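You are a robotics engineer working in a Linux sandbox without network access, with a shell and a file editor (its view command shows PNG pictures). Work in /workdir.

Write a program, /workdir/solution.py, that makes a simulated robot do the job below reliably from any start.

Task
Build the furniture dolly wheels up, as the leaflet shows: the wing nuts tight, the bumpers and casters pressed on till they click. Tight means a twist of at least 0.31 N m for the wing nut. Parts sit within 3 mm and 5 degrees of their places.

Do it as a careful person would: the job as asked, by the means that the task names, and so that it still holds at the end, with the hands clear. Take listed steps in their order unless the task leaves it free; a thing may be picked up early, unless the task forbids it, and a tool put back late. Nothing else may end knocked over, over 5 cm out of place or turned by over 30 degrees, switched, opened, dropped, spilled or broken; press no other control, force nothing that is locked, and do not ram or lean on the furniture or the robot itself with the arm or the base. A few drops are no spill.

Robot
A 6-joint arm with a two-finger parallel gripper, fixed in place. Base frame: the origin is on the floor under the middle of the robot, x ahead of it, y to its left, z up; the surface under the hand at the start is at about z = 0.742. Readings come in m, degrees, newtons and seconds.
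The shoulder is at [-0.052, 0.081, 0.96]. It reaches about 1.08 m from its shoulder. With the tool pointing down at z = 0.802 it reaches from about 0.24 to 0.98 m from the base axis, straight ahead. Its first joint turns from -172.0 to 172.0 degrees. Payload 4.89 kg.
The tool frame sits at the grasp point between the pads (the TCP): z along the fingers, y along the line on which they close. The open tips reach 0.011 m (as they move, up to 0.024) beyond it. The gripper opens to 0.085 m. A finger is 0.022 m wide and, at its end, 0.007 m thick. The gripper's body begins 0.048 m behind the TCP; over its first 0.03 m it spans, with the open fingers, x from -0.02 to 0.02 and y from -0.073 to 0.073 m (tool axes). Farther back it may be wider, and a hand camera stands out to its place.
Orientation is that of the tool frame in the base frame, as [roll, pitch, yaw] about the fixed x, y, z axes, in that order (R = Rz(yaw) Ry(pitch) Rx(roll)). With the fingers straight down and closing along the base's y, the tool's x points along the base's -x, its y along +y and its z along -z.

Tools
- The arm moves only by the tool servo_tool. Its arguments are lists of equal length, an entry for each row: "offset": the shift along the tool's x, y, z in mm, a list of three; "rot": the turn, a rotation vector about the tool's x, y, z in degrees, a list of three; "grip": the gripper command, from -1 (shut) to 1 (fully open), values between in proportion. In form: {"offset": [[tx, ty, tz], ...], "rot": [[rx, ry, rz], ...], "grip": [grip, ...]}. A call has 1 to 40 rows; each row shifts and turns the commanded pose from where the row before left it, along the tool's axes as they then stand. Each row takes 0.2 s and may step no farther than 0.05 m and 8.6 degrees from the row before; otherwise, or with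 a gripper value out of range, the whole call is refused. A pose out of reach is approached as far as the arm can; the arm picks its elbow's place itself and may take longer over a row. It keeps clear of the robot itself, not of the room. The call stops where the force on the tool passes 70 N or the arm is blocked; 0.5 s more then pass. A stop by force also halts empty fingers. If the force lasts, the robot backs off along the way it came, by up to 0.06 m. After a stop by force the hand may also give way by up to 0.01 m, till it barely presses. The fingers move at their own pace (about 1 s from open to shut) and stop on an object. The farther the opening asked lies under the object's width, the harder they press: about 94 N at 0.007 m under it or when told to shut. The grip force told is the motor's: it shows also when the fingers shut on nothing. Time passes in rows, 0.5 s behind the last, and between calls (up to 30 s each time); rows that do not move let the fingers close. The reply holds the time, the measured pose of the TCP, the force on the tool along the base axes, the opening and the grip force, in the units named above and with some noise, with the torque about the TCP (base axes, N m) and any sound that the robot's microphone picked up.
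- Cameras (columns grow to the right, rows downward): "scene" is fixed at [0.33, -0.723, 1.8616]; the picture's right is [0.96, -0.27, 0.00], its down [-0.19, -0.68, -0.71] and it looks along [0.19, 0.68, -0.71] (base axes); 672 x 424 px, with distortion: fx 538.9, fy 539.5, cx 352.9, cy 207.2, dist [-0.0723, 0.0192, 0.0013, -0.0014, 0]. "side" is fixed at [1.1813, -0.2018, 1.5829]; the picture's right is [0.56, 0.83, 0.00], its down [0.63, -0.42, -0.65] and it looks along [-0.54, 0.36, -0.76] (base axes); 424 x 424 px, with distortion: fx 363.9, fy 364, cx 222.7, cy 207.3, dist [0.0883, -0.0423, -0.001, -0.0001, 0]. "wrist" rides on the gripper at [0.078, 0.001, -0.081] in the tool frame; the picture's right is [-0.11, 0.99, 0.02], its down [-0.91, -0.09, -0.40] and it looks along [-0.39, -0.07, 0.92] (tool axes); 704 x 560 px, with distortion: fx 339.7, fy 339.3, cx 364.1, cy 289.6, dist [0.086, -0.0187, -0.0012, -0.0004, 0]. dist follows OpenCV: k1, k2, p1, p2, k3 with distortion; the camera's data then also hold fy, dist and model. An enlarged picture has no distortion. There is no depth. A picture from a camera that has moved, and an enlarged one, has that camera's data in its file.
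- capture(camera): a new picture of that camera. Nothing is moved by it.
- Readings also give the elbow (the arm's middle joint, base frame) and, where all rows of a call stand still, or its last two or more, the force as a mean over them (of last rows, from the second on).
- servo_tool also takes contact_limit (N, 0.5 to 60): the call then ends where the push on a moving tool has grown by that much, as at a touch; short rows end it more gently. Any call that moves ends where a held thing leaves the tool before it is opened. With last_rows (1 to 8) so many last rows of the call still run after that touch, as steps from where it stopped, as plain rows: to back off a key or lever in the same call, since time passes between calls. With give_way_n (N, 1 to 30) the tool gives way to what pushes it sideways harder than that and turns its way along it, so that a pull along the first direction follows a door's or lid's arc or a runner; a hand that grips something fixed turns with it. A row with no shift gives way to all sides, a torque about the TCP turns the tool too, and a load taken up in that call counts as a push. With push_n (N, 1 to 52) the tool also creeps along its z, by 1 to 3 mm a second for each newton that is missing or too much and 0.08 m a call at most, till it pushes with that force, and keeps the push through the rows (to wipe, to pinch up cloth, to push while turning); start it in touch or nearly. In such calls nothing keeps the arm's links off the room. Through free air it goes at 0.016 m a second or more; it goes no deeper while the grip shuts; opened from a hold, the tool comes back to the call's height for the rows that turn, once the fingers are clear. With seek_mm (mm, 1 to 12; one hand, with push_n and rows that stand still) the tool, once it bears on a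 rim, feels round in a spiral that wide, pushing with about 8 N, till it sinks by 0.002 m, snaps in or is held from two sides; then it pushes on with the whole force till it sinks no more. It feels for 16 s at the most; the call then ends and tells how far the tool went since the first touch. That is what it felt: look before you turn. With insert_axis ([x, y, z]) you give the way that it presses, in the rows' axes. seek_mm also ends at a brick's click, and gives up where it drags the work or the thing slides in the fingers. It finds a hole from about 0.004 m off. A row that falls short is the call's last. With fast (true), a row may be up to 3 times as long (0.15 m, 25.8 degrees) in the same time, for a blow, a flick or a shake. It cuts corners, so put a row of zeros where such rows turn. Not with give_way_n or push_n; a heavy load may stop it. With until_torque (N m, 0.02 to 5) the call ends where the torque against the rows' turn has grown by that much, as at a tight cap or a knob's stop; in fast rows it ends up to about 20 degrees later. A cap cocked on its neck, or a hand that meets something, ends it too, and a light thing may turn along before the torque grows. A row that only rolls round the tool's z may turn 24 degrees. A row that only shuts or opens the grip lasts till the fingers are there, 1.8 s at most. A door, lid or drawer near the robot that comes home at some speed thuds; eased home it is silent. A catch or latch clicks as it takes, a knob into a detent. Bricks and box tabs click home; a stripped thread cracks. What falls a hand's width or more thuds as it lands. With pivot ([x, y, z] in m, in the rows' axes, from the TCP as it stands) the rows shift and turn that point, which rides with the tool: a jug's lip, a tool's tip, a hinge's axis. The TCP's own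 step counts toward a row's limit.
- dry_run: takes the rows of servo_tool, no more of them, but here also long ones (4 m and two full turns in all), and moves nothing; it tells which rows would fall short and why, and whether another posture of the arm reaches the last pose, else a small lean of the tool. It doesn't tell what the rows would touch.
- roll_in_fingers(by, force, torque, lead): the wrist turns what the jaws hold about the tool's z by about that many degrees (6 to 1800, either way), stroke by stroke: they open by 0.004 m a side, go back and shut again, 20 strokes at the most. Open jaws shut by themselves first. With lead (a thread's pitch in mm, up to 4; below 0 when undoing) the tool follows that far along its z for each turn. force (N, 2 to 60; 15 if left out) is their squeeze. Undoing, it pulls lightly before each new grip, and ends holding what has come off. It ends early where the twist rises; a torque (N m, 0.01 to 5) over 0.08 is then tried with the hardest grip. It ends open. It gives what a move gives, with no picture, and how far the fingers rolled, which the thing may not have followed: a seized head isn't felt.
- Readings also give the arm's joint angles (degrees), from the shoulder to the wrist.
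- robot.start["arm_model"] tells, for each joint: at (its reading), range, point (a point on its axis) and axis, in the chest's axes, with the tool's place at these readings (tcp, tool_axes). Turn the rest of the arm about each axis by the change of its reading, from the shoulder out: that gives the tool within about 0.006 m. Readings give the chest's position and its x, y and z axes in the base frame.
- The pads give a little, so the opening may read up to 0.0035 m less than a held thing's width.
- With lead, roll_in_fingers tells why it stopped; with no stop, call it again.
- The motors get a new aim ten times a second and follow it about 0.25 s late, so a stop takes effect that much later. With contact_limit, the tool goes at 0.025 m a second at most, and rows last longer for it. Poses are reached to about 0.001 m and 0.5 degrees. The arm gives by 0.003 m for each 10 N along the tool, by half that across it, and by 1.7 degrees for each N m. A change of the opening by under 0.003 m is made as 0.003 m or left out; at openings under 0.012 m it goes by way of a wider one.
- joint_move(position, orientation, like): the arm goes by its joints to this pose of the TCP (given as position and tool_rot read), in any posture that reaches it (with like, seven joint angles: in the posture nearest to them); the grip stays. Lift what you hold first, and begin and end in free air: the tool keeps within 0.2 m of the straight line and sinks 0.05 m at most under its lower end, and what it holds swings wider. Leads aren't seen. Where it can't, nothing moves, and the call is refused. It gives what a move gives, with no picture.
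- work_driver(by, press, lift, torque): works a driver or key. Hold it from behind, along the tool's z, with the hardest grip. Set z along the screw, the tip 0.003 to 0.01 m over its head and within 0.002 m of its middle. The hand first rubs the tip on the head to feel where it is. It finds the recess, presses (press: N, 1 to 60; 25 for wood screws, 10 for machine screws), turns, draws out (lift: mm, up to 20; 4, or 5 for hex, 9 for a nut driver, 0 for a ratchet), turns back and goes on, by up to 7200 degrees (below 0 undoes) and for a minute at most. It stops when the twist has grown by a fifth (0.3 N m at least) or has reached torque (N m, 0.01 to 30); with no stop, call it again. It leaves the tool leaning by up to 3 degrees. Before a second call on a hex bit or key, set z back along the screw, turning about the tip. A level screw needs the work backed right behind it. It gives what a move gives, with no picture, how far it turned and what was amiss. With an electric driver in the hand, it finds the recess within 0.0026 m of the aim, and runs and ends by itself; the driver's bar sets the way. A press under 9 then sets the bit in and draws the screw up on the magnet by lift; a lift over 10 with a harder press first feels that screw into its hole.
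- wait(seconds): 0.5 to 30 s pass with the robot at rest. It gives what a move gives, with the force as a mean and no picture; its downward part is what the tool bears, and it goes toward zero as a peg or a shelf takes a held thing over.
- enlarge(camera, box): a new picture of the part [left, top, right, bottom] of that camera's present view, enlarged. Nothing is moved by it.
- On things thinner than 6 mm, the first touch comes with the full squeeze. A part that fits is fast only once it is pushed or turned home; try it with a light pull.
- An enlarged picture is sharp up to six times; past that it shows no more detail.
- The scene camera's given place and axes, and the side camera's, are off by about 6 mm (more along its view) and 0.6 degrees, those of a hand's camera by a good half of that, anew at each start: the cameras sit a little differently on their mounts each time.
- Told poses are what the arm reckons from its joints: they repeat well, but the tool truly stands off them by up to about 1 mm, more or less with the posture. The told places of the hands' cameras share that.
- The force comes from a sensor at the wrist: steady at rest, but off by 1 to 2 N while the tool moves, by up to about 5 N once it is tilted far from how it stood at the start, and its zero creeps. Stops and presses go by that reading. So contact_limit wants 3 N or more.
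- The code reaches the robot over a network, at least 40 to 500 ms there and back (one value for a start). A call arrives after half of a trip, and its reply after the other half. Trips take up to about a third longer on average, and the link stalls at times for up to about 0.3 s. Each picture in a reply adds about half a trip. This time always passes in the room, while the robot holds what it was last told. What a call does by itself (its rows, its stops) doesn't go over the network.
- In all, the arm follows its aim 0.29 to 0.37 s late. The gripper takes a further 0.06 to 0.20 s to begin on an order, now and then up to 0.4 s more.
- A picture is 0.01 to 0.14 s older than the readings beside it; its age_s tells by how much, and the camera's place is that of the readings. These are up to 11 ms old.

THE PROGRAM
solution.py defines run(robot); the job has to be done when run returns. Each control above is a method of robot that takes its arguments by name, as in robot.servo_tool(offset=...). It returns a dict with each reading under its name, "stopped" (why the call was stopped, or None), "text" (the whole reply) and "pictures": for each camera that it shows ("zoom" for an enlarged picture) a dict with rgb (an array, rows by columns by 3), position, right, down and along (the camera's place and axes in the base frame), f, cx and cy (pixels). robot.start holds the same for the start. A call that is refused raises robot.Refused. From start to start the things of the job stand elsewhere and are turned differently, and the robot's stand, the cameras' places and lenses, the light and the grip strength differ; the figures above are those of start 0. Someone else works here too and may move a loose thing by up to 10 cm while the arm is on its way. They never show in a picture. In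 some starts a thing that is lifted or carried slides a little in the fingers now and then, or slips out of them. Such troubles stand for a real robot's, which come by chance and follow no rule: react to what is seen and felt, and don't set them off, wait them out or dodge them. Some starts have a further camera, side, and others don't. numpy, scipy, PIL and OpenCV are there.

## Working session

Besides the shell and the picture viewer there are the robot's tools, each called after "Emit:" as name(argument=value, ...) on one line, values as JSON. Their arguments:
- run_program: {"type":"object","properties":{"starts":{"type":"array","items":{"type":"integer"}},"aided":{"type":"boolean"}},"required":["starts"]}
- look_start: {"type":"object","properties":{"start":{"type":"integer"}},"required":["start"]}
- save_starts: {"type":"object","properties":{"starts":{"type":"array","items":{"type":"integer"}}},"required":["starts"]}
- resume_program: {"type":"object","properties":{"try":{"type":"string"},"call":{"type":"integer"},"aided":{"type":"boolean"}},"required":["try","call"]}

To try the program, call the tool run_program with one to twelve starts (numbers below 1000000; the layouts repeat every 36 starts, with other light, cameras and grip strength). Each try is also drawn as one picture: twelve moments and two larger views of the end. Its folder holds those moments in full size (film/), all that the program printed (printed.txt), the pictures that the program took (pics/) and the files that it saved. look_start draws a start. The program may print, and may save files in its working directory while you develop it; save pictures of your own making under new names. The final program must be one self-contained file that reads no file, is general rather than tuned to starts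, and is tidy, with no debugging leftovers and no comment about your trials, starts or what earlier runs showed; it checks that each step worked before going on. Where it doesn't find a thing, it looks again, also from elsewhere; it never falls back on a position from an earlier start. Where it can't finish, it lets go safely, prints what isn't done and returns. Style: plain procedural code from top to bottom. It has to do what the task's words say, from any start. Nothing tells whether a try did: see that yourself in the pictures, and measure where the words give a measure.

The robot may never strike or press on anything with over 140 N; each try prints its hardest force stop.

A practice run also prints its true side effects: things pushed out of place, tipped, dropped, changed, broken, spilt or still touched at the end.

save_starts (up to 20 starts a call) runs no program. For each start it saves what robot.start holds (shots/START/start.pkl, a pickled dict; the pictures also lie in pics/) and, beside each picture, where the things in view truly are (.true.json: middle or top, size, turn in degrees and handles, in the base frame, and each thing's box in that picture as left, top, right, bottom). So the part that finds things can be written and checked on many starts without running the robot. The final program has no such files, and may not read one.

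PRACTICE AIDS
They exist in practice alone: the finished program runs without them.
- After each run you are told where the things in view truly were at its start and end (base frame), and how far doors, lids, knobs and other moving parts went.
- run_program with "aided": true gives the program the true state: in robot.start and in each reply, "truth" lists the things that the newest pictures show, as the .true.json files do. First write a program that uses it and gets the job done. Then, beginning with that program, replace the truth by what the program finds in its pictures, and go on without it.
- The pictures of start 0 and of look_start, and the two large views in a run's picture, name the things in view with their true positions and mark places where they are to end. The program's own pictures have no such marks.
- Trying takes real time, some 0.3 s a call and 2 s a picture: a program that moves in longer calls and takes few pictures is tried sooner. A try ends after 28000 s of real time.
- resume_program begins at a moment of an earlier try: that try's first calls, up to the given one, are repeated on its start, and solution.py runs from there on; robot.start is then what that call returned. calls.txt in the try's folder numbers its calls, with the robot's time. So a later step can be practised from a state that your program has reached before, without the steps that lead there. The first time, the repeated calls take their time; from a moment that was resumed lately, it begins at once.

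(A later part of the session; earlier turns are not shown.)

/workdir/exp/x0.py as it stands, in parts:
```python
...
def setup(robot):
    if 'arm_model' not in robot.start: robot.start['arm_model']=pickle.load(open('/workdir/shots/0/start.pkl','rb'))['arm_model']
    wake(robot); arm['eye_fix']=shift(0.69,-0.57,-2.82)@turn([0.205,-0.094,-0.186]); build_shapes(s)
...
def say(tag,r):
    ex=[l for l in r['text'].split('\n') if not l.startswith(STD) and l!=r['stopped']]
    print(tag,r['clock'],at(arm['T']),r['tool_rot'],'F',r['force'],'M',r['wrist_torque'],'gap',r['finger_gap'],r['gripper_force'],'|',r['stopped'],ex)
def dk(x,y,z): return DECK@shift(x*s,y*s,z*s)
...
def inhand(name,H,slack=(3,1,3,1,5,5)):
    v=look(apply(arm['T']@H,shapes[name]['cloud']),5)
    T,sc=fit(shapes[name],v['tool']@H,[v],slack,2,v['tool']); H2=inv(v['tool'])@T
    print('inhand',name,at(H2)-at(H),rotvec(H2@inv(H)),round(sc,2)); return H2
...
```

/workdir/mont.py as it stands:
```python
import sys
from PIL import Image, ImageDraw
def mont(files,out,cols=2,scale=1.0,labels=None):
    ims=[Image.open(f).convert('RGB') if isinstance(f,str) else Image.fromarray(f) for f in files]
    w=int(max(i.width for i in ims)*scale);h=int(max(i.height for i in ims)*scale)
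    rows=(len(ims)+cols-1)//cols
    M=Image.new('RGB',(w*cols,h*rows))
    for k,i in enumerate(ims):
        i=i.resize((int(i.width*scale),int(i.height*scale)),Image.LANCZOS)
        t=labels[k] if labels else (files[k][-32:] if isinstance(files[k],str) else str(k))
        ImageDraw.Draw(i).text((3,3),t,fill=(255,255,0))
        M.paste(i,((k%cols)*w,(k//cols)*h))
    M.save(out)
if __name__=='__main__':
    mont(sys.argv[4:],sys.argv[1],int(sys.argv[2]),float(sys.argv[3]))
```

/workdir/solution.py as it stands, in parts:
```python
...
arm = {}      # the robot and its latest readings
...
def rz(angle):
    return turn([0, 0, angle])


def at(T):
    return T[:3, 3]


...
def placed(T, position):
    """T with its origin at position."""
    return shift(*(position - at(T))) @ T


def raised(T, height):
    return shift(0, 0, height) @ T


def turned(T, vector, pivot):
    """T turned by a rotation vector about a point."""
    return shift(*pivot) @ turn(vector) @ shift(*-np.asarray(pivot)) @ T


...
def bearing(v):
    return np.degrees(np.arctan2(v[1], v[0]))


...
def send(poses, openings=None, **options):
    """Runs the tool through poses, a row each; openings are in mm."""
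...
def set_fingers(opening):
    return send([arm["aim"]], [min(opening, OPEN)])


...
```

```bash
cd /workdir && cat exp/x0.py exp/e4.py exp/e5.py
```

```text
import pickle
np.set_printoptions(precision=2,suppress=True,linewidth=160)
s=1.0335; Z=741.55
DECK=shift(560.61,297.05,Z)@rz(-55.96)
def setup(robot):
    if 'arm_model' not in robot.start: robot.start['arm_model']=pickle.load(open('/workdir/shots/0/start.pkl','rb'))['arm_model']
    wake(robot); arm['eye_fix']=shift(0.69,-0.57,-2.82)@turn([0.205,-0.094,-0.186]); build_shapes(s)
STD=('clock','position','tool_rot','force','wrist_torque','finger_gap','gripper_force','joint angles','elbow','joints allow','chest','mean force')
def say(tag,r):
    ex=[l for l in r['text'].split('\n') if not l.startswith(STD) and l!=r['stopped']]
    print(tag,r['clock'],at(arm['T']),r['tool_rot'],'F',r['force'],'M',r['wrist_torque'],'gap',r['finger_gap'],r['gripper_force'],'|',r['stopped'],ex)
def dk(x,y,z): return DECK@shift(x*s,y*s,z*s)
def take(G,w,close):
    go(placed(arm['aim'],np.r_[at(arm['aim'])[:2],900]),placed(G,np.r_[at(G)[:2],900])); set_fingers(w); go(raised(G,20)); say('down',go(G,contact_limit=10)); say('grip',set_fingers(close))
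def inhand(name,H,slack=(3,1,3,1,5,5)):
    v=look(apply(arm['T']@H,shapes[name]['cloud']),5)
    T,sc=fit(shapes[name],v['tool']@H,[v],slack,2,v['tool']); H2=inv(v['tool'])@T
    print('inhand',name,at(H2)-at(H),rotvec(H2@inv(H)),round(sc,2)); return H2
def seen(name,T0,slack=(3,3,0,0,0,0),held=None):
    v=look(apply(T0,shapes[name]['cloud']),5)
    if held: v['screens'].append((shapes[held[0]]['planes'],v['tool']@held[1]))
    T,sc=fit(shapes[name],T0,[v],slack,2); print('seen',name,at(T)-at(T0),rotvec(T@inv(T0)),round(sc,2)); return T
def over(G,h): return go(placed(arm['aim'],np.r_[at(arm['aim'])[:2],890]),placed(G,np.r_[at(G)[:2],890]),raised(G,h),rest=2)
def run(robot):
    setup(robot); print({k:arm[k] for k in ('base','upper','fore','aside','neck','hand')})
    P=shift(242.21,634.94,Z)@rz(60); G=hand(at(P)+[0,0,tip_depth(45)+3],60)
    take(G,60,0); H=inv(arm['T'])@P; go(raised(G,60),rest=2); H=inhand('bumper',H,(3,1,3,1,5,0))
    Q=placed(P,at(dk(-176,-111,18))); over(Q@inv(H),50); Q=seen('pin',Q,held=('bumper',H)); H=inhand('bumper',H,(3,1,3,1,5,0))
    G=placed(G,at(Q)-G[:3,:3]@at(H)); print('seat',at(G)); say('near',go(raised(G,18)))
    say('touch',go(raised(G,-2),step=2,contact_limit=6))
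    for f in (10,20,30,40,50): say('push%d'%f,send([arm['aim']]*4,push_n=f))
    say('open',set_fingers(60)); say('up',go(raised(G,30),rest=2)); seen('bumper',Q,(3,3,3,0,0,0))
    P=shift(402.88,500.31,Z)@rz(29.5); G=hand(at(P)+[0,0,tip_depth(41)+5],29.5)
    take(G,56,0); H=inv(arm['T'])@P; go(raised(G,100),rest=2); H=inhand('batten',H,(3,1,3,1,3,1))
    Q=dk(0,-62,18); over(Q@inv(H),90); H=inhand('batten',H,(3,1,3,1,3,1))
    G=Q@inv(H); print('seat',at(G)); say('near',go(raised(G,42)))
    say('touch',go(raised(G,-2),step=3,contact_limit=8))
    say('open',set_fingers(56)); say('up',go(raised(G,80),rest=2)); seen('batten',Q,(3,3,3,1,1,1))
    P=shift(694.47,-26.12,762.15)@rz(35); G=hand(at(P)+[0,0,tip_depth(31)-4],35)
    take(G,42,27); H=inv(arm['T'])@P; go(raised(G,100),rest=2); H=inhand('washer',H,(3,1,3,5,5,0))
    Q=placed(P,at(dk(48,-62,42))); over(Q@inv(H),45); Q=seen('bolt',Q,held=('washer',H)); H=inhand('washer',H,(3,1,3,5,5,0))
    G=placed(G,at(Q)-G[:3,:3]@at(H)); print('seat',at(G)); say('near',go(raised(G,18)))
    say('touch',go(raised(G,5),step=2,contact_limit=5))
    say('open',set_fingers(42)); say('up',go(raised(G,30),rest=2)); seen('washer',Q,(3,3,3,5,5,0))
    P=shift(700.87,-191.85,Z)@rz(83.8); G=hand(at(P)+[0,0,tip_depth(19)+3],83.8)
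    take(G,32,0); H=inv(arm['T'])@P; go(raised(G,100),rest=2); H=inhand('nut',H,(3,1,3,5,5,5))
    Q=placed(P,at(dk(48,-62,44))); over(Q@inv(H),45); Q=raised(seen('bolt',raised(Q,-2*s),held=('nut',H)),2*s); H=inhand('nut',H,(3,1,3,5,5,5))
    G=Q@inv(H); print('seat',at(G)); say('near',go(raised(G,16)))
    say('touch',go(raised(G,5),step=1,contact_limit=4))
    for k in range(4):
        A=arm['aim']; say('turn',send([turned(A,[0,0,-7.5*i],at(Q)) for i in range(1,7)],push_n=5,until_torque=0.3))
    say('open',set_fingers(56)); say('up',go(raised(arm['aim'],10),rest=2)); seen('nut',raised(Q,10),(3,3,3,5,5,10))
def ext(P,half,cam='scene'):
    c=pickle.load(open('/workdir/shots/0/start.pkl','rb'))['pictures'][cam]; q=np.array([c['right'],c['down'],c['along']])@(np.array(P)/1000-c['position'])
    u=c['cx']+c['f']*q[0]/q[2]; v=c['cy']+c['f']*q[1]/q[2]; h=c['f']*half/1000/q[2]; H,W=c['rgb'].shape[:2]
    arm['robot'].enlarge(camera=cam,box=[int(max(0,u-h*W/H)),int(max(0,v-h)),int(min(W,u+h*W/H)),int(min(H,v+h))])
def run(robot):
    setup(robot); arm['opening']=56
    c=np.array([535.4,220.5,820.6]); psi=110
    G=hand(c,264-180+0.0); go(G)
    for k in range(16):
        A=hand(c,84); r=send([A,A],[30,12]); 
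        if k<2: say('shut',r)
        r=send([turned(A,[0,0,-22.5*i],at(A)) for i in range(1,9)],push_n=3,until_torque=0.2); say('turn',r)
        if r['stopped']: break
        c[2]=at(arm['T'])[2]; B=hand(c,84-180)
        r=send([arm['aim'],B]+[turned(B,[0,0,22.5*i],at(B)) for i in range(1,9)],[56]*10)
        if k<2: say('back',r)
    for k in range(6):
        A=arm['aim']; r=send([turned(A,[0,0,-1*i],at(A)) for i in (1,2,3,3,3)]); say('more',r)
        if abs(r['wrist_torque'][2])>0.8: break
    set_fingers(56); go(raised(arm['T'],30),rest=2)
    P=shift(580.68,-17.85,766.3)@rz(-50.3); G=hand(apply(P,[4,0,18+tip_depth(28)]),-50.3)
    take(G,44,0); H=inv(arm['T'])@P; say('lift',go(raised(G,70),rest=2)); H=inhand('caster',H,(3,1,3,1,5,1))
    Q=dk(128,-62,44); over(Q@inv(H),50); Q=seen('socket',Q,held=('caster',H)); H=inhand('caster',H,(3,1,3,1,5,1))
    G=Q@inv(H); print('seat',at(G)); say('near',go(raised(G,25)))
    say('touch',go(raised(G,-2),step=2,contact_limit=6))
    for f in (10,20,30,40,50):
        r=send([arm['aim']]*4,push_n=f); say('push%d'%f,r)
        if 'heard' in r['text']: break
    say('open',set_fingers(44)); say('up',go(raised(G,60),rest=2)); seen('caster head',Q,(3,3,3,3,3,3))
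    P=shift(431.22,179.27,758.96); P[:3,:3]=Rotation.from_euler('xyz',[94.3,-1.56,-37.73],degrees=True).as_matrix()
    psi=bearing(-P[:3,2]); W=apply(P,np.array(AXLE)*s)
    G=hand(W,psi,20)@shift(0,0,-tip_depth(52)+8)
    take(G,68,0); H=inv(arm['T'])@P; say('lift',go(raised(G,70),rest=2)); H=inhand('caster',H,(3,1,3,5,5,5))
    for t in (50,90):
        say('tilt',go(hand([520,420,900],bearing([520,420])-130,t),rest=3)); inhand('caster',H,(3,1,3,5,5,5)); ext(at(arm['T']),80); ext(at(arm['T']),100,'side')
    go(raised(G,70)); go(raised(G,0.5),contact_limit=5); set_fingers(68); go(raised(G,70),rest=2); seen('caster',P,(3,3,3,3,3,3))
```

```bash
cd /workdir && cat runs/008_start0/printed.txt | cut -c1-260; cat runs/008_start0/calls.txt | cut -c1-120 | tail -90; ls runs/008_start0 runs/008_start0/pics
```

```text
shut 127.6 [535.1 219.6 820.5] [-180.0, -0.2, -96.1] F [-0.6, -3.8, 0.6] M [-0.07, 0.07, 0.01] gap 0.0182 54.8 | None []
turn 130.3 [535.5 221.9 819.7] [-179.9, -0.1, 84.3] F [1.3, 2.7, 2.6] M [0.18, 0.01, 0.03] gap 0.0182 54.3 | None []
back 133.7 [534.9 218.9 819. ] [-179.9, -0.2, -96.1] F [-0.8, -0.4, 0.6] M [0.05, -0.1, 0.0] gap 0.056 0.1 | None []
shut 136.4 [535.2 220.2 820.3] [-179.9, -0.2, -96.3] F [-0.1, -0.9, 0.2] M [0.12, 0.0, 0.0] gap 0.0182 54.9 | None []
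turn 139.2 [535.2 221.2 819.4] [-179.9, -0.2, 83.9] F [0.9, 2.7, 2.9] M [-0.05, 0.02, 0.03] gap 0.0182 54.2 | None []
back 142.7 [535.7 219.3 818.8] [-179.7, -0.3, -95.9] F [-0.2, 0.2, 1.1] M [-0.03, -0.01, 0.0] gap 0.056 0.2 | None []
turn 148.1 [535.5 221.6 818.3] [-179.9, -0.2, 84.1] F [-2.0, 2.1, 2.8] M [0.26, -0.08, 0.03] gap 0.0182 61.3 | None []
turn 157.3 [535.5 221.8 817.2] [-179.9, -0.3, 83.9] F [-1.4, 5.4, 2.6] M [0.07, 0.05, 0.04] gap 0.0182 61.6 | None []
turn 166.8 [535.5 220.7 816. ] [-179.9, -0.2, 83.8] F [0.3, 2.9, 2.8] M [-0.05, 0.0, 0.04] gap 0.0189 57.7 | None []
turn 175.6 [535.5 221.1 814.7] [-179.8, -0.2, 83.9] F [-1.7, 2.8, 2.7] M [0.06, 0.04, 0.04] gap 0.0189 72.9 | None []
turn 184.9 [535.2 221.4 813.6] [179.9, 0.0, 83.9] F [-2.3, 2.8, 0.0] M [0.3, -0.15, 0.03] gap 0.0192 69.5 | None []
turn 194.3 [535.4 221.6 812.4] [180.0, -0.1, 84.0] F [-3.1, 3.2, 3.3] M [0.17, -0.13, 0.04] gap 0.0192 70.4 | None []
turn 205.5 [535.1 220.7 811.7] [-180.0, -0.1, 83.8] F [0.1, 3.0, 2.5] M [-0.04, 0.08, 0.05] gap 0.0192 69.0 | None []
turn 214.3 [534.6 220.5 811.6] [-180.0, -0.2, 174.0] F [0.3, -0.3, 0.2] M [-0.01, 0.02, -0.06] gap 0.0192 69.6 | stopped in row 5: the torque grew by the amount asked; the commanded pose is now the measured one []
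more 217.0 [534.6 220.6 811.6] [180.0, -0.2, 171.0] F [-0.7, -0.9, 2.8] M [-0.03, -0.03, 0.08] gap 0.0192 70.2 | None []
more 218.9 [534.6 220.6 811.6] [180.0, -0.2, 168.1] F [0.0, 0.5, 3.8] M [-0.17, 0.06, 0.13] gap 0.0192 69.5 | None []
more 220.8 [534.6 220.6 811.6] [180.0, -0.1, 165.4] F [0.1, 0.4, 3.5] M [0.15, 0.09, 0.1] gap 0.0192 69.7 | None []
more 222.7 [534.6 220.6 811.6] [-180.0, -0.1, 162.4] F [-1.7, 0.2, 4.0] M [0.22, -0.2, 0.2] gap 0.0192 69.9 | None []
more 224.6 [534.6 220.8 811.5] [-179.9, -0.1, 159.5] F [-1.5, -1.1, 4.7] M [0.25, -0.02, 0.11] gap 0.0192 69.5 | None []
more 226.4 [534.6 220.8 811.5] [-179.9, -0.1, 156.5] F [-0.9, -0.9, 3.8] M [0.32, -0.08, 0.19] gap 0.0192 69.6 | None []
down 237.1 [583.2 -20.5 807.6] [-179.8, 0.1, 129.5] F [0.0, -0.6, 0.0] M [0.09, 0.01, 0.03] gap 0.0448 0.0 | None []
grip 239.0 [583.1 -20.7 807.7] [179.9, -0.2, 129.5] F [-0.2, -0.2, 0.4] M [-0.01, 0.01, 0.03] gap 0.0288 94.0 | None []
lift 240.7 [583.1 -21.1 877.9] [179.9, -0.2, 129.5] F [-0.4, 0.0, -1.3] M [0.0, -0.05, 0.01] gap 0.0288 94.0 | None []
inhand caster [0.03 0.14 0.12] [-0.1  -0.02  0.04] 0.9
seen socket [-0.54 -0.22  0.  ] [-0. -0. -0.] 0.97
inhand caster [ 0.06  0.02 -0.07] [ 0.01 -0.    0.08] 0.87
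seat [583.15 148.14 828.47]
near 245.8 [582.5 147.8 853.4] [179.8, -0.1, 124.0] F [-0.2, -0.4, -1.4] M [0.06, -0.01, 0.03] gap 0.0288 93.8 | None []
touch 249.5 [582.9 148.2 829.7] [179.9, -0.1, 124.0] F [-0.5, -0.5, 0.4] M [0.06, -0.04, 0.02] gap 0.0288 93.1 | stopped in row 15: the force on the tool changed by as much as was asked; the commanded pose now lies on the row's line, as far along as the tool g
push10 251.1 [583.3 148.2 829.6] [179.9, -0.1, 124.0] F [-1.8, -0.4, 10.0] M [0.02, 0.1, 0.02] gap 0.0288 93.3 | None []
push20 252.8 [583.5 148.  829.5] [179.9, -0.1, 124.0] F [-2.4, -1.1, 19.6] M [-0.01, 0.17, 0.03] gap 0.0288 94.2 | None []
push30 254.5 [583.5 147.9 829.4] [179.9, -0.1, 124.1] F [-4.1, -1.6, 29.2] M [0.05, 0.31, 0.04] gap 0.0288 93.8 | None []
push40 256.2 [583.7 147.8 829.3] [179.9, -0.1, 124.1] F [-5.9, -1.3, 39.0] M [-0.01, 0.45, 0.06] gap 0.0288 93.5 | None []
push50 258.1 [583.8 147.6 829.2] [179.8, -0.2, 124.1] F [-8.6, -2.1, 48.3] M [0.1, 0.49, 0.06] gap 0.0288 93.9 | None []
open 260.9 [583.8 147.6 829.6] [-180.0, -0.2, 124.1] F [-0.1, -0.3, -0.2] M [0.04, 0.0, 0.01] gap 0.0435 0.4 | None []
up 262.6 [581.7 148.8 867.4] [180.0, -0.2, 124.0] F [-0.7, 0.2, 0.0] M [-0.03, -0.08, 0.01] gap 0.0435 0.1 | None []
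seen caster head [ 0.44 -0.4   1.02] [-0.18  0.31  0.  ] 0.9
down 272.4 [413.2 136.  767.8] [179.9, 20.0, -127.6] F [-0.9, -0.6, 0.2] M [0.07, -0.1, 0.02] gap 0.0688 0.1 | None []
grip 274.5 [413.2 135.9 768.2] [179.9, 20.0, -127.6] F [-0.6, -0.8, 0.6] M [0.13, -0.09, 0.03] gap 0.0518 88.0 | None []
lift 276.2 [412.5 135.5 838. ] [-179.8, 20.1, -127.6] F [-0.7, -0.3, -0.9] M [0.01, -0.07, 0.0] gap 0.0518 87.3 | None []
inhand caster [-0.31  0.93  0.55] [-0.59  0.14 -0.81] 0.95
tilt 283.4 [520.7 420.  899.7] [179.6, 50.0, 88.6] F [2.2, 1.1, -1.4] M [-0.15, 0.26, -0.22] gap 0.0518 87.4 | None []
inhand caster [-0.29  0.06  0.55] [-0.    0.54 -0.  ] 0.77
tilt 286.9 [520.4 419.3 899.7] [-166.0, 85.9, 102.0] F [2.3, 1.0, -1.3] M [-0.08, 0.11, -0.29] gap 0.0518 87.3 | None ['out of reach, approached as far as the arm can: row 6 (row 6: joint 6 at its end (1 is at the shoulder); short by 0.0 m and 4.0 degrees)']
inhand caster [-0.05  0.84  0.49] [-0.23  0.47 -1.1 ] 0.79
seen caster [ 0.52  0.34 -1.  ] [-0.37  0.95 -0.5 ] 0.7
57 101.5 s servo_tool
58 101.8 s enlarge
59 102.3 s enlarge
60 103.7 s servo_tool
61 106.5 s servo_tool
62 108.7 s servo_tool
63 110.9 s servo_tool
64 112.9 s servo_tool
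65 115.0 s servo_tool
66 117.1 s servo_tool
67 118.6 s servo_tool
68 118.8 s capture
69 125.0 s servo_tool
70 127.6 s servo_tool
71 130.3 s servo_tool
72 133.7 s servo_tool
73 136.4 s servo_tool
74 139.2 s servo_tool
75 142.7 s servo_tool
76 145.4 s servo_tool
77 148.1 s servo_tool
78 152.0 s servo_tool
79 154.5 s servo_tool
80 157.3 s servo_tool
81 161.3 s servo_tool
82 164.1 s servo_tool
83 166.8 s servo_tool
84 170.2 s servo_tool
85 172.9 s servo_tool
86 175.6 s servo_tool
87 179.6 s servo_tool
88 182.2 s servo_tool
89 184.9 s servo_tool
90 188.9 s servo_tool
91 191.5 s servo_tool
92 194.3 s servo_tool
93 198.1 s servo_tool
94 201.4 s servo_tool
95 205.5 s servo_tool
96 209.1 s servo_tool
97 211.7 s servo_tool
98 214.3 s servo_tool
99 217.0 s servo_tool
100 218.9 s servo_tool
101 220.8 s servo_tool
102 222.7 s servo_tool
103 224.6 s servo_tool
104 226.4 s servo_tool
105 228.1 s servo_tool
106 229.6 s servo_tool
107 232.3 s servo_tool
108 233.7 s servo_tool
109 235.2 s servo_tool
110 237.1 s servo_tool
111 239.0 s servo_tool
112 240.7 s servo_tool
113 241.0 s enlarge
114 243.6 s servo_tool
115 243.9 s enlarge
116 244.4 s enlarge
117 245.8 s servo_tool
118 249.5 s servo_tool
119 251.1 s servo_tool
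120 252.8 s servo_tool
121 254.5 s servo_tool
122 256.2 s servo_tool
123 258.1 s servo_tool
124 260.9 s servo_tool
125 262.6 s servo_tool
126 262.9 s enlarge
127 267.3 s servo_tool
128 268.8 s servo_tool
129 270.4 s servo_tool
130 272.4 s servo_tool
131 274.5 s servo_tool
132 276.2 s servo_tool
133 276.5 s enlarge
134 283.4 s servo_tool
135 283.7 s enlarge
136 284.1 s enlarge
137 284.6 s enlarge
138 286.9 s servo_tool
139 287.3 s enlarge
140 287.8 s enlarge
141 288.2 s enlarge
142 296.0 s servo_tool
143 300.1 s servo_tool
144 301.5 s servo_tool
145 303.2 s servo_tool
146 303.5 s enlarge
runs/008_start0:
calls.txt
film
film.png
pics
printed.txt
solution.py

runs/008_start0/pics:
087_wrist.json
087_wrist.png
143_zoom.json
143_zoom.png
146_zoom.json
146_zoom.png
147_zoom.json
147_zoom.png
158_zoom.json
158_zoom.png
166_zoom.json
166_zoom.png
168_zoom.json
168_zoom.png
169_zoom.json
169_zoom.png
170_zoom.json
170_zoom.png
173_zoom.json
173_zoom.png
174_zoom.json
174_zoom.png
175_zoom.json
175_zoom.png
181_zoom.json
181_zoom.png
```

View /workdir/start0/pics/000_scene.png

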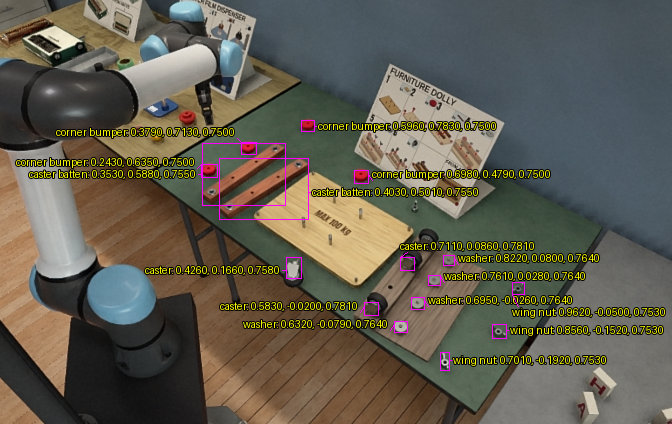

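```bash
cd /workdir && cat > exp/e6.py <<'EOF'
def run(robot):
    setup(robot); arm['opening']=12
    print(robot.start['text'])
    say('shut',set_fingers(0))
    Q=placed(rz(bearing(arm['T'][:3,0])),at(dk(48,-62,44)))
    H=inv(arm['T'])@Q
    H=inhand('nut',H,(2,2,2,0,0,20))
    for k in range(30):
        A=arm['aim']; r=send([turned(A,[0,0,-i],at(A)) for i in (3,6,6,6,6,6)]); say('more',r)
        if k==0: print(r['text'])
        if k%2==1: H=inhand('nut',H,(2,2,2,0,0,20))
        if abs(r['wrist_torque'][2])>3 or 'heard' in r['text']: break
EOF
cat src/[a-d]_*.py exp/x0.py exp/e6.py > solution.py
```

```text
(no output)
```

Emit:
resume_program(try="008_start0", call=98)

```text
start 0: the program ran to its end; ended at 287 s after 48 calls; force stops 0; side effects: dolly nut1 is still touched; picture: runs/009_start0/film.png
truly, at the start (base frame, m): caster batten middle [0.403, 0.501, 0.755], turned 30.0 degrees; caster batten middle [0.353, 0.588, 0.755], turned 35.0 degrees; washer middle [0.632, -0.079, 0.764], turned -31.0 degrees; washer middle [0.695, -0.026, 0.764], turned 135.0 degrees; washer middle [0.761, 0.028, 0.764], turned 120.0 degrees; washer middle [0.822, 0.08, 0.764], turned -45.0 degrees; corner bumper middle [0.243, 0.635, 0.75], turned 12.0 degrees; wing nut middle [0.701, -0.192, 0.753], turned 83.0 degrees; caster middle [0.583, -0.02, 0.781], turned -50.0 degrees; corner bumper middle [0.379, 0.713, 0.75], turned -139.0 degrees; wing nut middle [0.962, -0.05, 0.753], turned -158.0 degrees; caster middle [0.426, 0.166, 0.758], turned -37.0 degrees; corner bumper middle [0.596, 0.783, 0.75], turned 166.0 degrees; wing nut middle [0.856, -0.152, 0.753], turned 111.0 degrees; caster middle [0.711, 0.086, 0.781], turned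 -50.0 degrees; corner bumper middle [0.698, 0.479, 0.75], turned 132.0 degrees
truly, at the end (base frame, m): caster batten middle [0.54, 0.263, 0.774], turned -94.0 degrees; caster batten middle [0.353, 0.588, 0.755], turned 35.0 degrees; washer middle [0.618, -0.109, 0.764], turned -46.0 degrees; washer middle [0.537, 0.214, 0.786], turned -133.0 degrees; washer middle [0.77, -0.039, 0.764], turned 104.0 degrees; washer middle [0.843, -0.005, 0.764], turned -60.0 degrees; wing nut middle [0.537, 0.213, 0.799], turned -134.0 degrees; caster middle [0.587, -0.039, 0.781], turned -66.0 degrees; corner bumper middle [0.379, 0.713, 0.75], turned -139.0 degrees; wing nut middle [0.962, -0.05, 0.753], turned -158.0 degrees; caster middle [0.426, 0.166, 0.758], turned -37.0 degrees; corner bumper middle [0.596, 0.783, 0.75], turned 166.0 degrees; wing nut middle [0.856, -0.152, 0.753], turned 111.0 degrees; caster middle [0.738, 0.029, 0.781], turned -66.0 degrees; corner bumper middle [0.74, 0.479, 0.75], turned 163.0 degrees; wing nut middle [0.81, 0.298, 0.753], turned -117.0 degrees
0.6 812.7] [-179.6, -0.2, 91.5] F [-4.8, -0.1, 9.2] M [0.27, 0.58, 1.1] gap 0.0182 65.4 | None []
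inhand nut [-0.38 -0.02  0.35] [ 0.    0.   -0.08] 0.64
more 251.6 [534.  220.7 812.8] [-179.7, -0.2, 86.0] F [-3.8, 0.2, 7.1] M [-0.43, -0.48, 1.17] gap 0.0182 66.3 | None []
more 253.7 [534.5 220.7 812.8] [-179.7, -0.2, 80.1] F [-1.7, -0.4, 5.7] M [-0.34, -0.35, 1.0] gap 0.0189 67.0 | None []
inhand nut [-0.02  0.    0.15] [ 0.   -0.    1.95] 0.63
more 256.3 [534.7 220.8 812.8] [-179.8, -0.3, 74.4] F [-0.9, -1.3, 7.0] M [0.65, 0.32, 1.42] gap 0.0189 67.0 | None []
more 258.5 [534.5 220.5 812.9] [-179.7, -0.4, 68.4] F [-1.1, 0.5, 7.5] M [-0.66, -0.33, 1.16] gap 0.0189 67.2 | None []
inhand nut [0.02 0.02 0.06] [ 0.   -0.   -1.41] 0.64
more 261.0 [535.2 220.9 812.9] [-179.8, -0.4, 62.0] F [1.3, -0.9, 8.1] M [0.81, 0.27, 1.24] gap 0.0189 66.2 | None []
more 263.1 [535.4 221.5 812.8] [-179.7, -0.5, 56.1] F [0.4, 2.9, 8.4] M [-0.18, -0.03, 1.45] gap 0.0182 66.8 | None []
inhand nut [ 0.01 -0.   -0.04] [ 0.   -0.    2.19] 0.64
more 265.6 [535.  221.3 812.7] [-179.7, -0.6, 50.8] F [-1.3, 2.9, 9.6] M [-1.05, -0.01, 1.52] gap 0.0192 69.2 | None []
more 267.7 [534.9 221.  812.9] [-179.9, -0.4, 44.0] F [-0.1, -2.1, 5.9] M [0.87, 0.12, 1.22] gap 0.0189 67.4 | None []
inhand nut [-0.13  0.05  0.07] [ 0.   -0.   -0.38] 0.67
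more 270.3 [534.9 221.5 813. ] [-179.8, -0.4, 37.9] F [0.7, 3.6, 4.8] M [-0.12, -0.07, 1.38] gap 0.0189 66.8 | None []
more 272.4 [534.6 221.2 813. ] [-179.8, -0.4, 32.1] F [-1.0, -0.1, 6.2] M [0.82, -0.27, 1.32] gap 0.0189 67.0 | None []
inhand nut [-0.05 -0.02  0.09] [ 0.   -0.   -3.63] 0.66
more 275.0 [534.8 220.8 813. ] [-179.8, -0.4, 26.3] F [-0.6, 0.3, 7.8] M [-0.81, 0.35, 1.24] gap 0.0189 67.4 | None []
more 277.1 [535.2 221.3 813. ] [-179.7, -0.5, 19.8] F [-0.7, 0.0, 8.4] M [0.72, -0.28, 1.04] gap 0.0182 65.6 | None []
inhand nut [ 0.07 -0.01 -0.09] [-0.   -0.   -2.26] 0.67
more 279.6 [534.6 221.  813. ] [-179.6, -0.6, 17.0] F [-1.1, 1.8, 9.1] M [-0.6, 0.55, 1.23] gap 0.0189 67.7 | None []
more 281.8 [536.1 218.1 812.9] [-179.5, -0.8, 15.7] F [3.7, 6.4, 6.9] M [-0.62, 0.22, 1.01] gap 0.0182 65.2 | None []
inhand nut [ 0.22 -0.05 -0.15] [-0.   -0.   -1.25] 0.66
more 284.4 [535.9 216.3 813. ] [-179.1, -0.6, 15.1] F [-3.3, 5.1, 8.6] M [0.74, -0.45, 0.9] gap 0.0182 64.7 | None []
more 286.5 [536.7 213.  813. ] [-178.6, -0.9, 14.3] F [0.2, 7.8, 9.1] M [-0.63, 0.27, 0.69] gap 0.0182 64.7 | None []
inhand nut [ 0.07 -0.12  0.07] [-0.  -0.  -1.5] 0.68
```

```bash
cd /workdir && cat runs/009_start0/printed.txt | cut -c1-200; ls runs/009_start0/pics/*.png | head -20; python3 mont.py v/m.png 4 0.45 runs/009_start0/pics/*zoom.png
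```

```text
clock: 214.3
position: [0.5347, 0.2204, 0.8117]
tool_rot: [-180.0, -0.2, 174.0]
force: [0.3, -0.3, 0.2]
wrist_torque: [-0.01, 0.02, -0.06]
finger_gap: 0.0192
gripper_force: 70.5
joint angles: [10.0, 21.5, 0.0, 118.7, 140.1, 89.9, 16.0]
elbow: [0.2121, 0.0341, 1.355]
joints allow a turn about the tool's z of: [160.0, -190.0]
chest position: [-0.0001, 0.0001, 0.9602]
chest axes: [[1.0, 0.0, 0.0], [0.0, 1.0, 0.0], [0.0, 0.0, 1.0]]
stopped in row 5: the torque grew by the amount asked; the commanded pose is now the measured one
shut 216.7 [534.7 220.4 811.7] [-180.0, -0.2, 174.1] F [-0.6, -1.2, 3.1] M [0.17, 0.02, -0.02] gap 0.0192 69.5 | None []
inhand nut [0.6  0.83 0.32] [ 0.   -0.   -0.17] 0.97
more 219.3 [534.7 220.5 811.7] [-180.0, -0.2, 168.4] F [0.1, -0.1, 3.1] M [-0.03, 0.11, 0.12] gap 0.0192 69.9 | None []
clock: 219.3
position: [0.5347, 0.2205, 0.8117]
tool_rot: [-180.0, -0.2, 168.4]
force: [0.1, -0.1, 3.1]
mean force: [0.13, -0.03, 3.07]
wrist_torque: [-0.03, 0.11, 0.12]
finger_gap: 0.0192
gripper_force: 69.9
joint angles: [10.0, 21.5, 0.0, 118.7, 140.1, 89.9, 21.6]
elbow: [0.2121, 0.0341, 1.355]
joints allow a turn about the tool's z of: [150.0, -190.0]
chest position: [-0.0002, 0.0001, 0.9602]
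chest axes: [[1.0, 0.0, 0.0001], [0.0, 1.0, 0.0], [-0.0001, 0.0, 1.0]]
more 221.4 [534.7 220.5 811.6] [180.0, -0.2, 162.4] F [-1.5, -0.8, 3.6] M [0.17, -0.04, 0.15] gap 0.0192 70.3 | None []
inhand nut [ 0.03 -0.01 -0.02] [-0.   -0.   -0.04] 0.98
more 223.9 [534.7 220.5 811.7] [-180.0, -0.2, 156.5] F [-1.3, -1.2, 4.2] M [0.31, -0.06, 0.15] gap 0.0192 70.3 | None []
more 226.0 [534.7 220.6 811.7] [-180.0, -0.2, 150.7] F [-1.3, 0.0, 4.0] M [0.14, -0.13, 0.27] gap 0.0192 69.6 | None []
inhand nut [-0.07 -0.    0.1 ] [ 0.   -0.   -0.27] 0.96
more 228.5 [534.5 220.5 811.7] [-180.0, -0.2, 144.4] F [-1.5, 0.5, 3.3] M [-0.11, -0.11, 0.31] gap 0.0192 69.9 | None []
more 230.5 [534.  220.5 811.5] [-180.0, -0.2, 138.5] F [-1.6, 0.3, 3.3] M [-0.07, -0.04, 0.29] gap 0.0189 70.0 | None []
inhand nut [ 0.37 -0.    0.1 ] [ 0.   -0.   -2.81] 0.95
more 233.2 [534.3 220.2 811.7] [-179.7, -0.4, 132.3] F [-2.1, -0.4, 4.3] M [0.08, 0.11, 0.21] gap 0.0189 66.4 | None []
more 235.3 [534.3 220.2 812. ] [-179.8, 0.0, 126.2] F [-2.4, -3.6, 8.4] M [-0.04, 0.13, 0.02] gap 0.0179 62.3 | None []
inhand nut [ 0.72 -0.04  0.21] [-0.   -0.   -1.89] 0.69
more 237.8 [534.5 220.2 812.2] [-179.9, -0.2, 120.6] F [-1.9, -3.8, 5.9] M [-0.01, -0.06, 0.22] gap 0.0176 58.7 | None []
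more 239.9 [534.4 220.3 812.3] [-179.8, -0.3, 115.0] F [-3.8, -4.1, 9.0] M [-0.02, 0.2, 0.54] gap 0.0179 59.7 | None []
inhand nut [0.02 0.03 0.04] [ 0.  -0.  -1.1] 0.63
more 242.4 [534.4 220.5 812.4] [-179.6, -0.3, 109.2] F [-0.6, -0.1, 3.8] M [0.19, 0.49, 0.5] gap 0.0179 62.3 | None []
more 244.5 [534.4 220.3 812.5] [-179.8, -0.4, 103.2] F [-6.0, -0.7, 8.3] M [0.0, -0.12, 0.68] gap 0.0179 61.1 | None []
inhand nut [ 0.01 -0.02  0.12] [ 0.   -0.    2.25] 0.62
more 247.0 [534.4 220.6 812.6] [-179.6, -0.2, 97.5] F [-1.0, 0.0, 4.2] M [0.12, 0.09, 0.67] gap 0.0182 63.9 | None []
more 249.1 [534.5 220.6 812.7] [-179.6, -0.2, 91.5] F [-4.8, -0.1, 9.2] M [0.27, 0.58, 1.1] gap 0.0182 65.4 | None []
inhand nut [-0.38 -0.02  0.35] [ 0.    0.   -0.08] 0.64
more 251.6 [534.  220.7 812.8] [-179.7, -0.2, 86.0] F [-3.8, 0.2, 7.1] M [-0.43, -0.48, 1.17] gap 0.0182 66.3 | None []
more 253.7 [534.5 220.7 812.8] [-179.7, -0.2, 80.1] F [-1.7, -0.4, 5.7] M [-0.34, -0.35, 1.0] gap 0.0189 67.0 | None []
inhand nut [-0.02  0.    0.15] [ 0.   -0.    1.95] 0.63
more 256.3 [534.7 220.8 812.8] [-179.8, -0.3, 74.4] F [-0.9, -1.3, 7.0] M [0.65, 0.32, 1.42] gap 0.0189 67.0 | None []
more 258.5 [534.5 220.5 812.9] [-179.7, -0.4, 68.4] F [-1.1, 0.5, 7.5] M [-0.66, -0.33, 1.16] gap 0.0189 67.2 | None []
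inhand nut [0.02 0.02 0.06] [ 0.   -0.   -1.41] 0.64
more 261.0 [535.2 220.9 812.9] [-179.8, -0.4, 62.0] F [1.3, -0.9, 8.1] M [0.81, 0.27, 1.24] gap 0.0189 66.2 | None []
more 263.1 [535.4 221.5 812.8] [-179.7, -0.5, 56.1] F [0.4, 2.9, 8.4] M [-0.18, -0.03, 1.45] gap 0.0182 66.8 | None []
inhand nut [ 0.01 -0.   -0.04] [ 0.   -0.    2.19] 0.64
more 265.6 [535.  221.3 812.7] [-179.7, -0.6, 50.8] F [-1.3, 2.9, 9.6] M [-1.05, -0.01, 1.52] gap 0.0192 69.2 | None []
more 267.7 [534.9 221.  812.9] [-179.9, -0.4, 44.0] F [-0.1, -2.1, 5.9] M [0.87, 0.12, 1.22] gap 0.0189 67.4 | None []
inhand nut [-0.13  0.05  0.07] [ 0.   -0.   -0.38] 0.67
more 270.3 [534.9 221.5 813. ] [-179.8, -0.4, 37.9] F [0.7, 3.6, 4.8] M [-0.12, -0.07, 1.38] gap 0.0189 66.8 | None []
more 272.4 [534.6 221.2 813. ] [-179.8, -0.4, 32.1] F [-1.0, -0.1, 6.2] M [0.82, -0.27, 1.32] gap 0.0189 67.0 | None []
inhand nut [-0.05 -0.02  0.09] [ 0.   -0.   -3.63] 0.66
more 275.0 [534.8 220.8 813. ] [-179.8, -0.4, 26.3] F [-0.6, 0.3, 7.8] M [-0.81, 0.35, 1.24] gap 0.0189 67.4 | None []
more 277.1 [535.2 221.3 813. ] [-179.7, -0.5, 19.8] F [-0.7, 0.0, 8.4] M [0.72, -0.28, 1.04] gap 0.0182 65.6 | None []
inhand nut [ 0.07 -0.01 -0.09] [-0.   -0.   -2.26] 0.67
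more 279.6 [534.6 221.  813. ] [-179.6, -0.6, 17.0] F [-1.1, 1.8, 9.1] M [-0.6, 0.55, 1.23] gap 0.0189 67.7 | None []
more 281.8 [536.1 218.1 812.9] [-179.5, -0.8, 15.7] F [3.7, 6.4, 6.9] M [-0.62, 0.22, 1.01] gap 0.0182 65.2 | None []
inhand nut [ 0.22 -0.05 -0.15] [-0.   -0.   -1.25] 0.66
more 284.4 [535.9 216.3 813. ] [-179.1, -0.6, 15.1] F [-3.3, 5.1, 8.6] M [0.74, -0.45, 0.9] gap 0.0182 64.7 | None []
more 286.5 [536.7 213.  813. ] [-178.6, -0.9, 14.3] F [0.2, 7.8, 9.1] M [-0.63, 0.27, 0.69] gap 0.0182 64.7 | None []
inhand nut [ 0.07 -0.12  0.07] [-0.  -0.  -1.5] 0.68
runs/009_start0/pics/129_wrist.png
runs/009_start0/pics/132_zoom.png
runs/009_start0/pics/135_zoom.png
runs/009_start0/pics/138_zoom.png
runs/009_start0/pics/142_zoom.png
runs/009_start0/pics/145_zoom.png
runs/009_start0/pics/148_zoom.png
runs/009_start0/pics/152_zoom.png
runs/009_start0/pics/155_zoom.png
runs/009_start0/pics/158_zoom.png
runs/009_start0/pics/162_zoom.png
runs/009_start0/pics/165_zoom.png
runs/009_start0/pics/168_zoom.png
runs/009_start0/pics/172_zoom.png
runs/009_start0/pics/175_zoom.png
runs/009_start0/pics/178_zoom.png
runs/009_start0/pics/182_zoom.png
```

View /workdir/v/m.png

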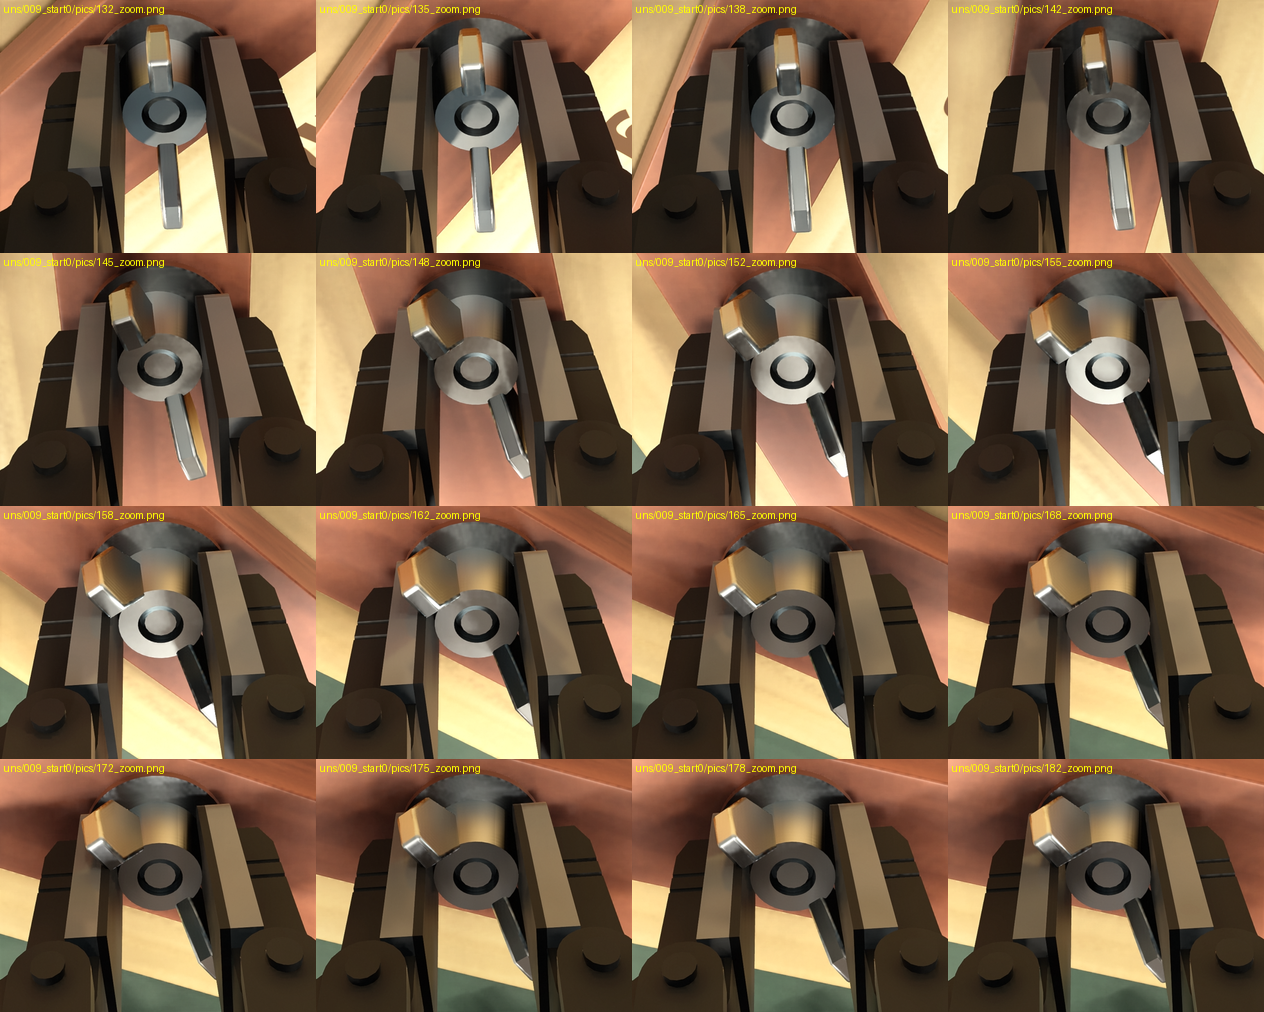

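```bash
cd /workdir && grep -n "touch\|heard" runs/008_start0/printed.txt runs/007_start0/printed.txt | cut -c1-420; grep -n "^grip\|^push" runs/007_start0/printed.txt | cut -c1-200; cat > exp/e7.py <<'EOF'
def run(robot):
    setup(robot); arm['opening']=0
    A=arm['aim']
    for d in (5,10,14,17,19,20.5,22,23.5,25):
        r=send([raised(A,-d)]*5); say('d%.1f'%d,r)
        if 'heard' in r['text'] or r['stopped']: break
    arm['aim']=raised(A,-d) if not r['stopped'] else arm['T']
EOF
python3 - <<'EOF'
s=open('/workdir/exp/e7.py').read()
s=s.replace("r=send([raised(A,-d)]*5);","r=send([raised(A,-d)]*5); arm['aim']=raised(A,-d);")
s+='''    r=send([A]*3); say('relax',r); arm['aim']=A
    for d in (1,2,3,4): 
        r=send([raised(A,d)]*4); arm['aim']=raised(A,d); say('pull',r)
'''
open('/workdir/exp/e7.py','w').write(s)
EOF
cat src/[a-d]_*.py exp/x0.py exp/e7.py > solution.py
```

```text
runs/008_start0/printed.txt:29:touch 249.5 [582.9 148.2 829.7] [179.9, -0.1, 124.0] F [-0.5, -0.5, 0.4] M [0.06, -0.04, 0.02] gap 0.0288 93.1 | stopped in row 15: the force on the tool changed by as much as was asked; the commanded pose now lies on the row's line, as far along as the tool got []
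runs/007_start0/printed.txt:9:touch 21.6 [362.8 384.3 786.3] [-179.8, 0.1, -119.9] F [0.1, -0.2, 0.6] M [0.03, 0.02, 0.02] gap 0.0451 89.5 | stopped in row 11: the force on the tool changed by as much as was asked; the commanded pose now lies on the row's line, as far along as the tool got ["stopped in row 11: the force on the tool changed by as much as was asked; the commanded pose now lies on the row's line, as far
runs/007_start0/printed.txt:12:push30 26.9 [363.2 384.  785.1] [-179.8, 0.2, -119.9] F [-5.8, -5.4, 27.9] M [-0.03, 0.12, 0.01] gap 0.0451 88.8 | None ['heard: snap']
runs/007_start0/printed.txt:24:touch 56.7 [507.1 261.7 787.5] [-179.9, 0.3, 124.1] F [0.1, 0.0, -0.1] M [-0.15, -0.02, -0.05] gap 0.0416 89.1 | None []
runs/007_start0/printed.txt:35:touch 81.6 [535.6 220.2 810. ] [-179.8, -0.1, -145.1] F [0.5, 1.2, 0.5] M [0.04, 0.03, 0.01] gap 0.0304 26.3 | None []
runs/007_start0/printed.txt:46:touch 106.5 [535.4 220.3 821.2] [179.9, 0.6, -95.9] F [-1.4, 0.0, -0.6] M [0.02, -0.11, -0.01] gap 0.0182 93.8 | stopped in row 10: the force on the tool changed by as much as was asked; the commanded pose now lies on the row's line, as far along as the tool got ["stopped in row 10: the force on the tool changed by as much as was asked; the commanded pose now lies on the row's line, as 
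3:grip 10.8 [242.9 634.8 766.3] [-179.8, 0.3, -120.0] F [-0.6, -1.4, 1.0] M [0.2, -0.07, 0.01] gap 0.0451 88.6 | None []
10:push10 23.4 [363.1 384.3 786.2] [-179.8, 0.2, -119.9] F [-1.5, -1.8, 8.5] M [0.05, 0.03, 0.02] gap 0.0451 88.6 | None []
11:push20 25.2 [363.1 384.3 786.1] [-179.7, 0.2, -119.9] F [-3.2, -3.0, 19.1] M [-0.01, 0.1, 0.02] gap 0.0451 89.7 | None []
12:push30 26.9 [363.2 384.  785.1] [-179.8, 0.2, -119.9] F [-5.8, -5.4, 27.9] M [-0.03, 0.12, 0.01] gap 0.0451 88.8 | None ['heard: snap']
13:push40 28.5 [363.2 384.  785.1] [-179.8, 0.2, -119.9] F [-7.5, -5.9, 40.7] M [-0.09, 0.19, 0.01] gap 0.0451 89.5 | None []
14:push50 30.2 [363.2 384.  785.1] [-179.8, 0.3, -119.9] F [-9.5, -7.6, 51.2] M [-0.1, 0.23, 0.0] gap 0.0451 89.8 | None []
19:grip 44.2 [402.9 500.  768.9] [-180.0, 0.2, -150.4] F [-2.6, -2.4, 1.1] M [0.74, -0.91, -0.01] gap 0.0416 90.2 | None []
29:grip 71.4 [694.3 -26.7 781.8] [179.9, -0.1, -145.1] F [0.8, 0.2, 0.7] M [0.01, 0.05, 0.0] gap 0.0304 25.9 | None []
40:grip 95.4 [ 701.6 -191.7  768.6] [-179.9, 0.1, -96.4] F [0.1, -0.1, 0.9] M [0.02, 0.01, 0.01] gap 0.0182 93.7 | None []
```

Emit:
resume_program(try="008_start0", call=118)

```text
start 0: the program ran to its end; ended at 272 s after 13 calls; force stops 0; side effects: dolly caster1 is still touched; picture: runs/010_start0/film.png
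truly, at the start (base frame, m): caster batten middle [0.403, 0.501, 0.755], turned 30.0 degrees; caster batten middle [0.353, 0.588, 0.755], turned 35.0 degrees; washer middle [0.632, -0.079, 0.764], turned -31.0 degrees; washer middle [0.695, -0.026, 0.764], turned 135.0 degrees; washer middle [0.761, 0.028, 0.764], turned 120.0 degrees; washer middle [0.822, 0.08, 0.764], turned -45.0 degrees; corner bumper middle [0.243, 0.635, 0.75], turned 12.0 degrees; wing nut middle [0.701, -0.192, 0.753], turned 83.0 degrees; caster middle [0.583, -0.02, 0.781], turned -50.0 degrees; corner bumper middle [0.379, 0.713, 0.75], turned -139.0 degrees; wing nut middle [0.962, -0.05, 0.753], turned -158.0 degrees; caster middle [0.426, 0.166, 0.758], turned -37.0 degrees; corner bumper middle [0.596, 0.783, 0.75], turned 166.0 degrees; wing nut middle [0.856, -0.152, 0.753], turned 111.0 degrees; caster middle [0.711, 0.086, 0.781], turned -50.0 degrees; corner bumper middle [0.698, 0.479, 0.75], turned 132.0 degrees
truly, at the end (base frame, m): caster batten middle [0.506, 0.262, 0.775], turned -56.0 degrees; caster batten middle [0.353, 0.588, 0.755], turned 35.0 degrees; washer middle [0.632, -0.079, 0.764], turned -31.0 degrees; washer middle [0.535, 0.221, 0.788], turned -95.0 degrees; washer middle [0.76, 0.028, 0.764], turned 120.0 degrees; washer middle [0.822, 0.08, 0.764], turned -45.0 degrees; corner bumper middle [0.363, 0.385, 0.769], turned 11.0 degrees; wing nut middle [0.535, 0.221, 0.8], turned -24.0 degrees; caster middle [0.583, 0.149, 0.804], turned -56.0 degrees; corner bumper middle [0.379, 0.713, 0.75], turned -139.0 degrees; wing nut middle [0.962, -0.05, 0.753], turned -158.0 degrees; caster middle [0.426, 0.166, 0.758], turned -37.0 degrees; corner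 bumper middle [0.596, 0.783, 0.75], turned 166.0 degrees; wing nut middle [0.856, -0.152, 0.753], turned 111.0 degrees; caster middle [0.711, 0.086, 0.781], turned -50.0 degrees; corner bumper middle [0.698, 0.479, 0.75], turned 132.0 degrees
d5.0 251.9 [583.3 148.1 829.5] [179.9, -0.1, 124.0] F [-1.7, -0.2, 12.0] M [0.01, 0.1, 0.02] gap 0.0288 93.2 | None []
d10.0 253.8 [583.3 148.2 829.6] [179.9, -0.1, 124.1] F [-2.4, -1.0, 21.6] M [0.0, 0.23, 0.04] gap 0.0288 93.8 | None []
d14.0 255.7 [583.4 148.1 829.5] [179.9, -0.1, 124.1] F [-4.5, -1.2, 31.6] M [-0.01, 0.33, 0.04] gap 0.0288 93.7 | None []
d17.0 257.6 [583.6 148.  829.4] [179.9, -0.1, 124.1] F [-6.1, -1.7, 38.8] M [0.03, 0.41, 0.05] gap 0.0288 93.7 | None []
d19.0 259.4 [583.7 147.9 829.4] [179.9, -0.2, 124.1] F [-7.3, -1.5, 43.9] M [0.02, 0.47, 0.06] gap 0.0288 94.1 | None []
d20.5 261.4 [583.7 147.8 829.3] [179.8, -0.2, 124.1] F [-8.5, -1.7, 48.6] M [0.08, 0.49, 0.06] gap 0.0288 93.4 | None []
d22.0 263.2 [583.4 148.2 828.1] [180.0, -0.1, 124.1] F [-9.1, -0.3, 49.1] M [-0.08, 0.61, 0.06] gap 0.0288 93.4 | None ['heard: snap']
relax 264.7 [583.2 148.2 828.2] [180.0, 0.0, 124.1] F [3.6, -0.4, -2.0] M [-0.09, 0.09, 0.07] gap 0.0288 94.4 | None []
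pull 266.4 [582.6 147.9 828.3] [-180.0, 0.0, 124.0] F [3.3, -0.6, -4.2] M [-0.09, 0.13, 0.02] gap 0.0288 93.8 | None []
pull 268.1 [582.5 147.9 828.3] [-180.0, -0.1, 124.0] F [0.5, -0.3, -8.6] M [-0.04, 0.12, 0.01] gap 0.0288 94.1 | None []
pull 269.7 [582.4 148.1 829.7] [-180.0, 0.1, 124.0] F [-0.3, 1.1, -9.6] M [-0.21, 0.01, 0.0] gap 0.0288 94.0 | None []
pull 271.4 [582.7 148.4 830.2] [180.0, 0.2, 124.0] F [-0.2, 1.2, -9.7] M [-0.25, -0.02, 0.01] gap 0.0288 94.0 | None []
```

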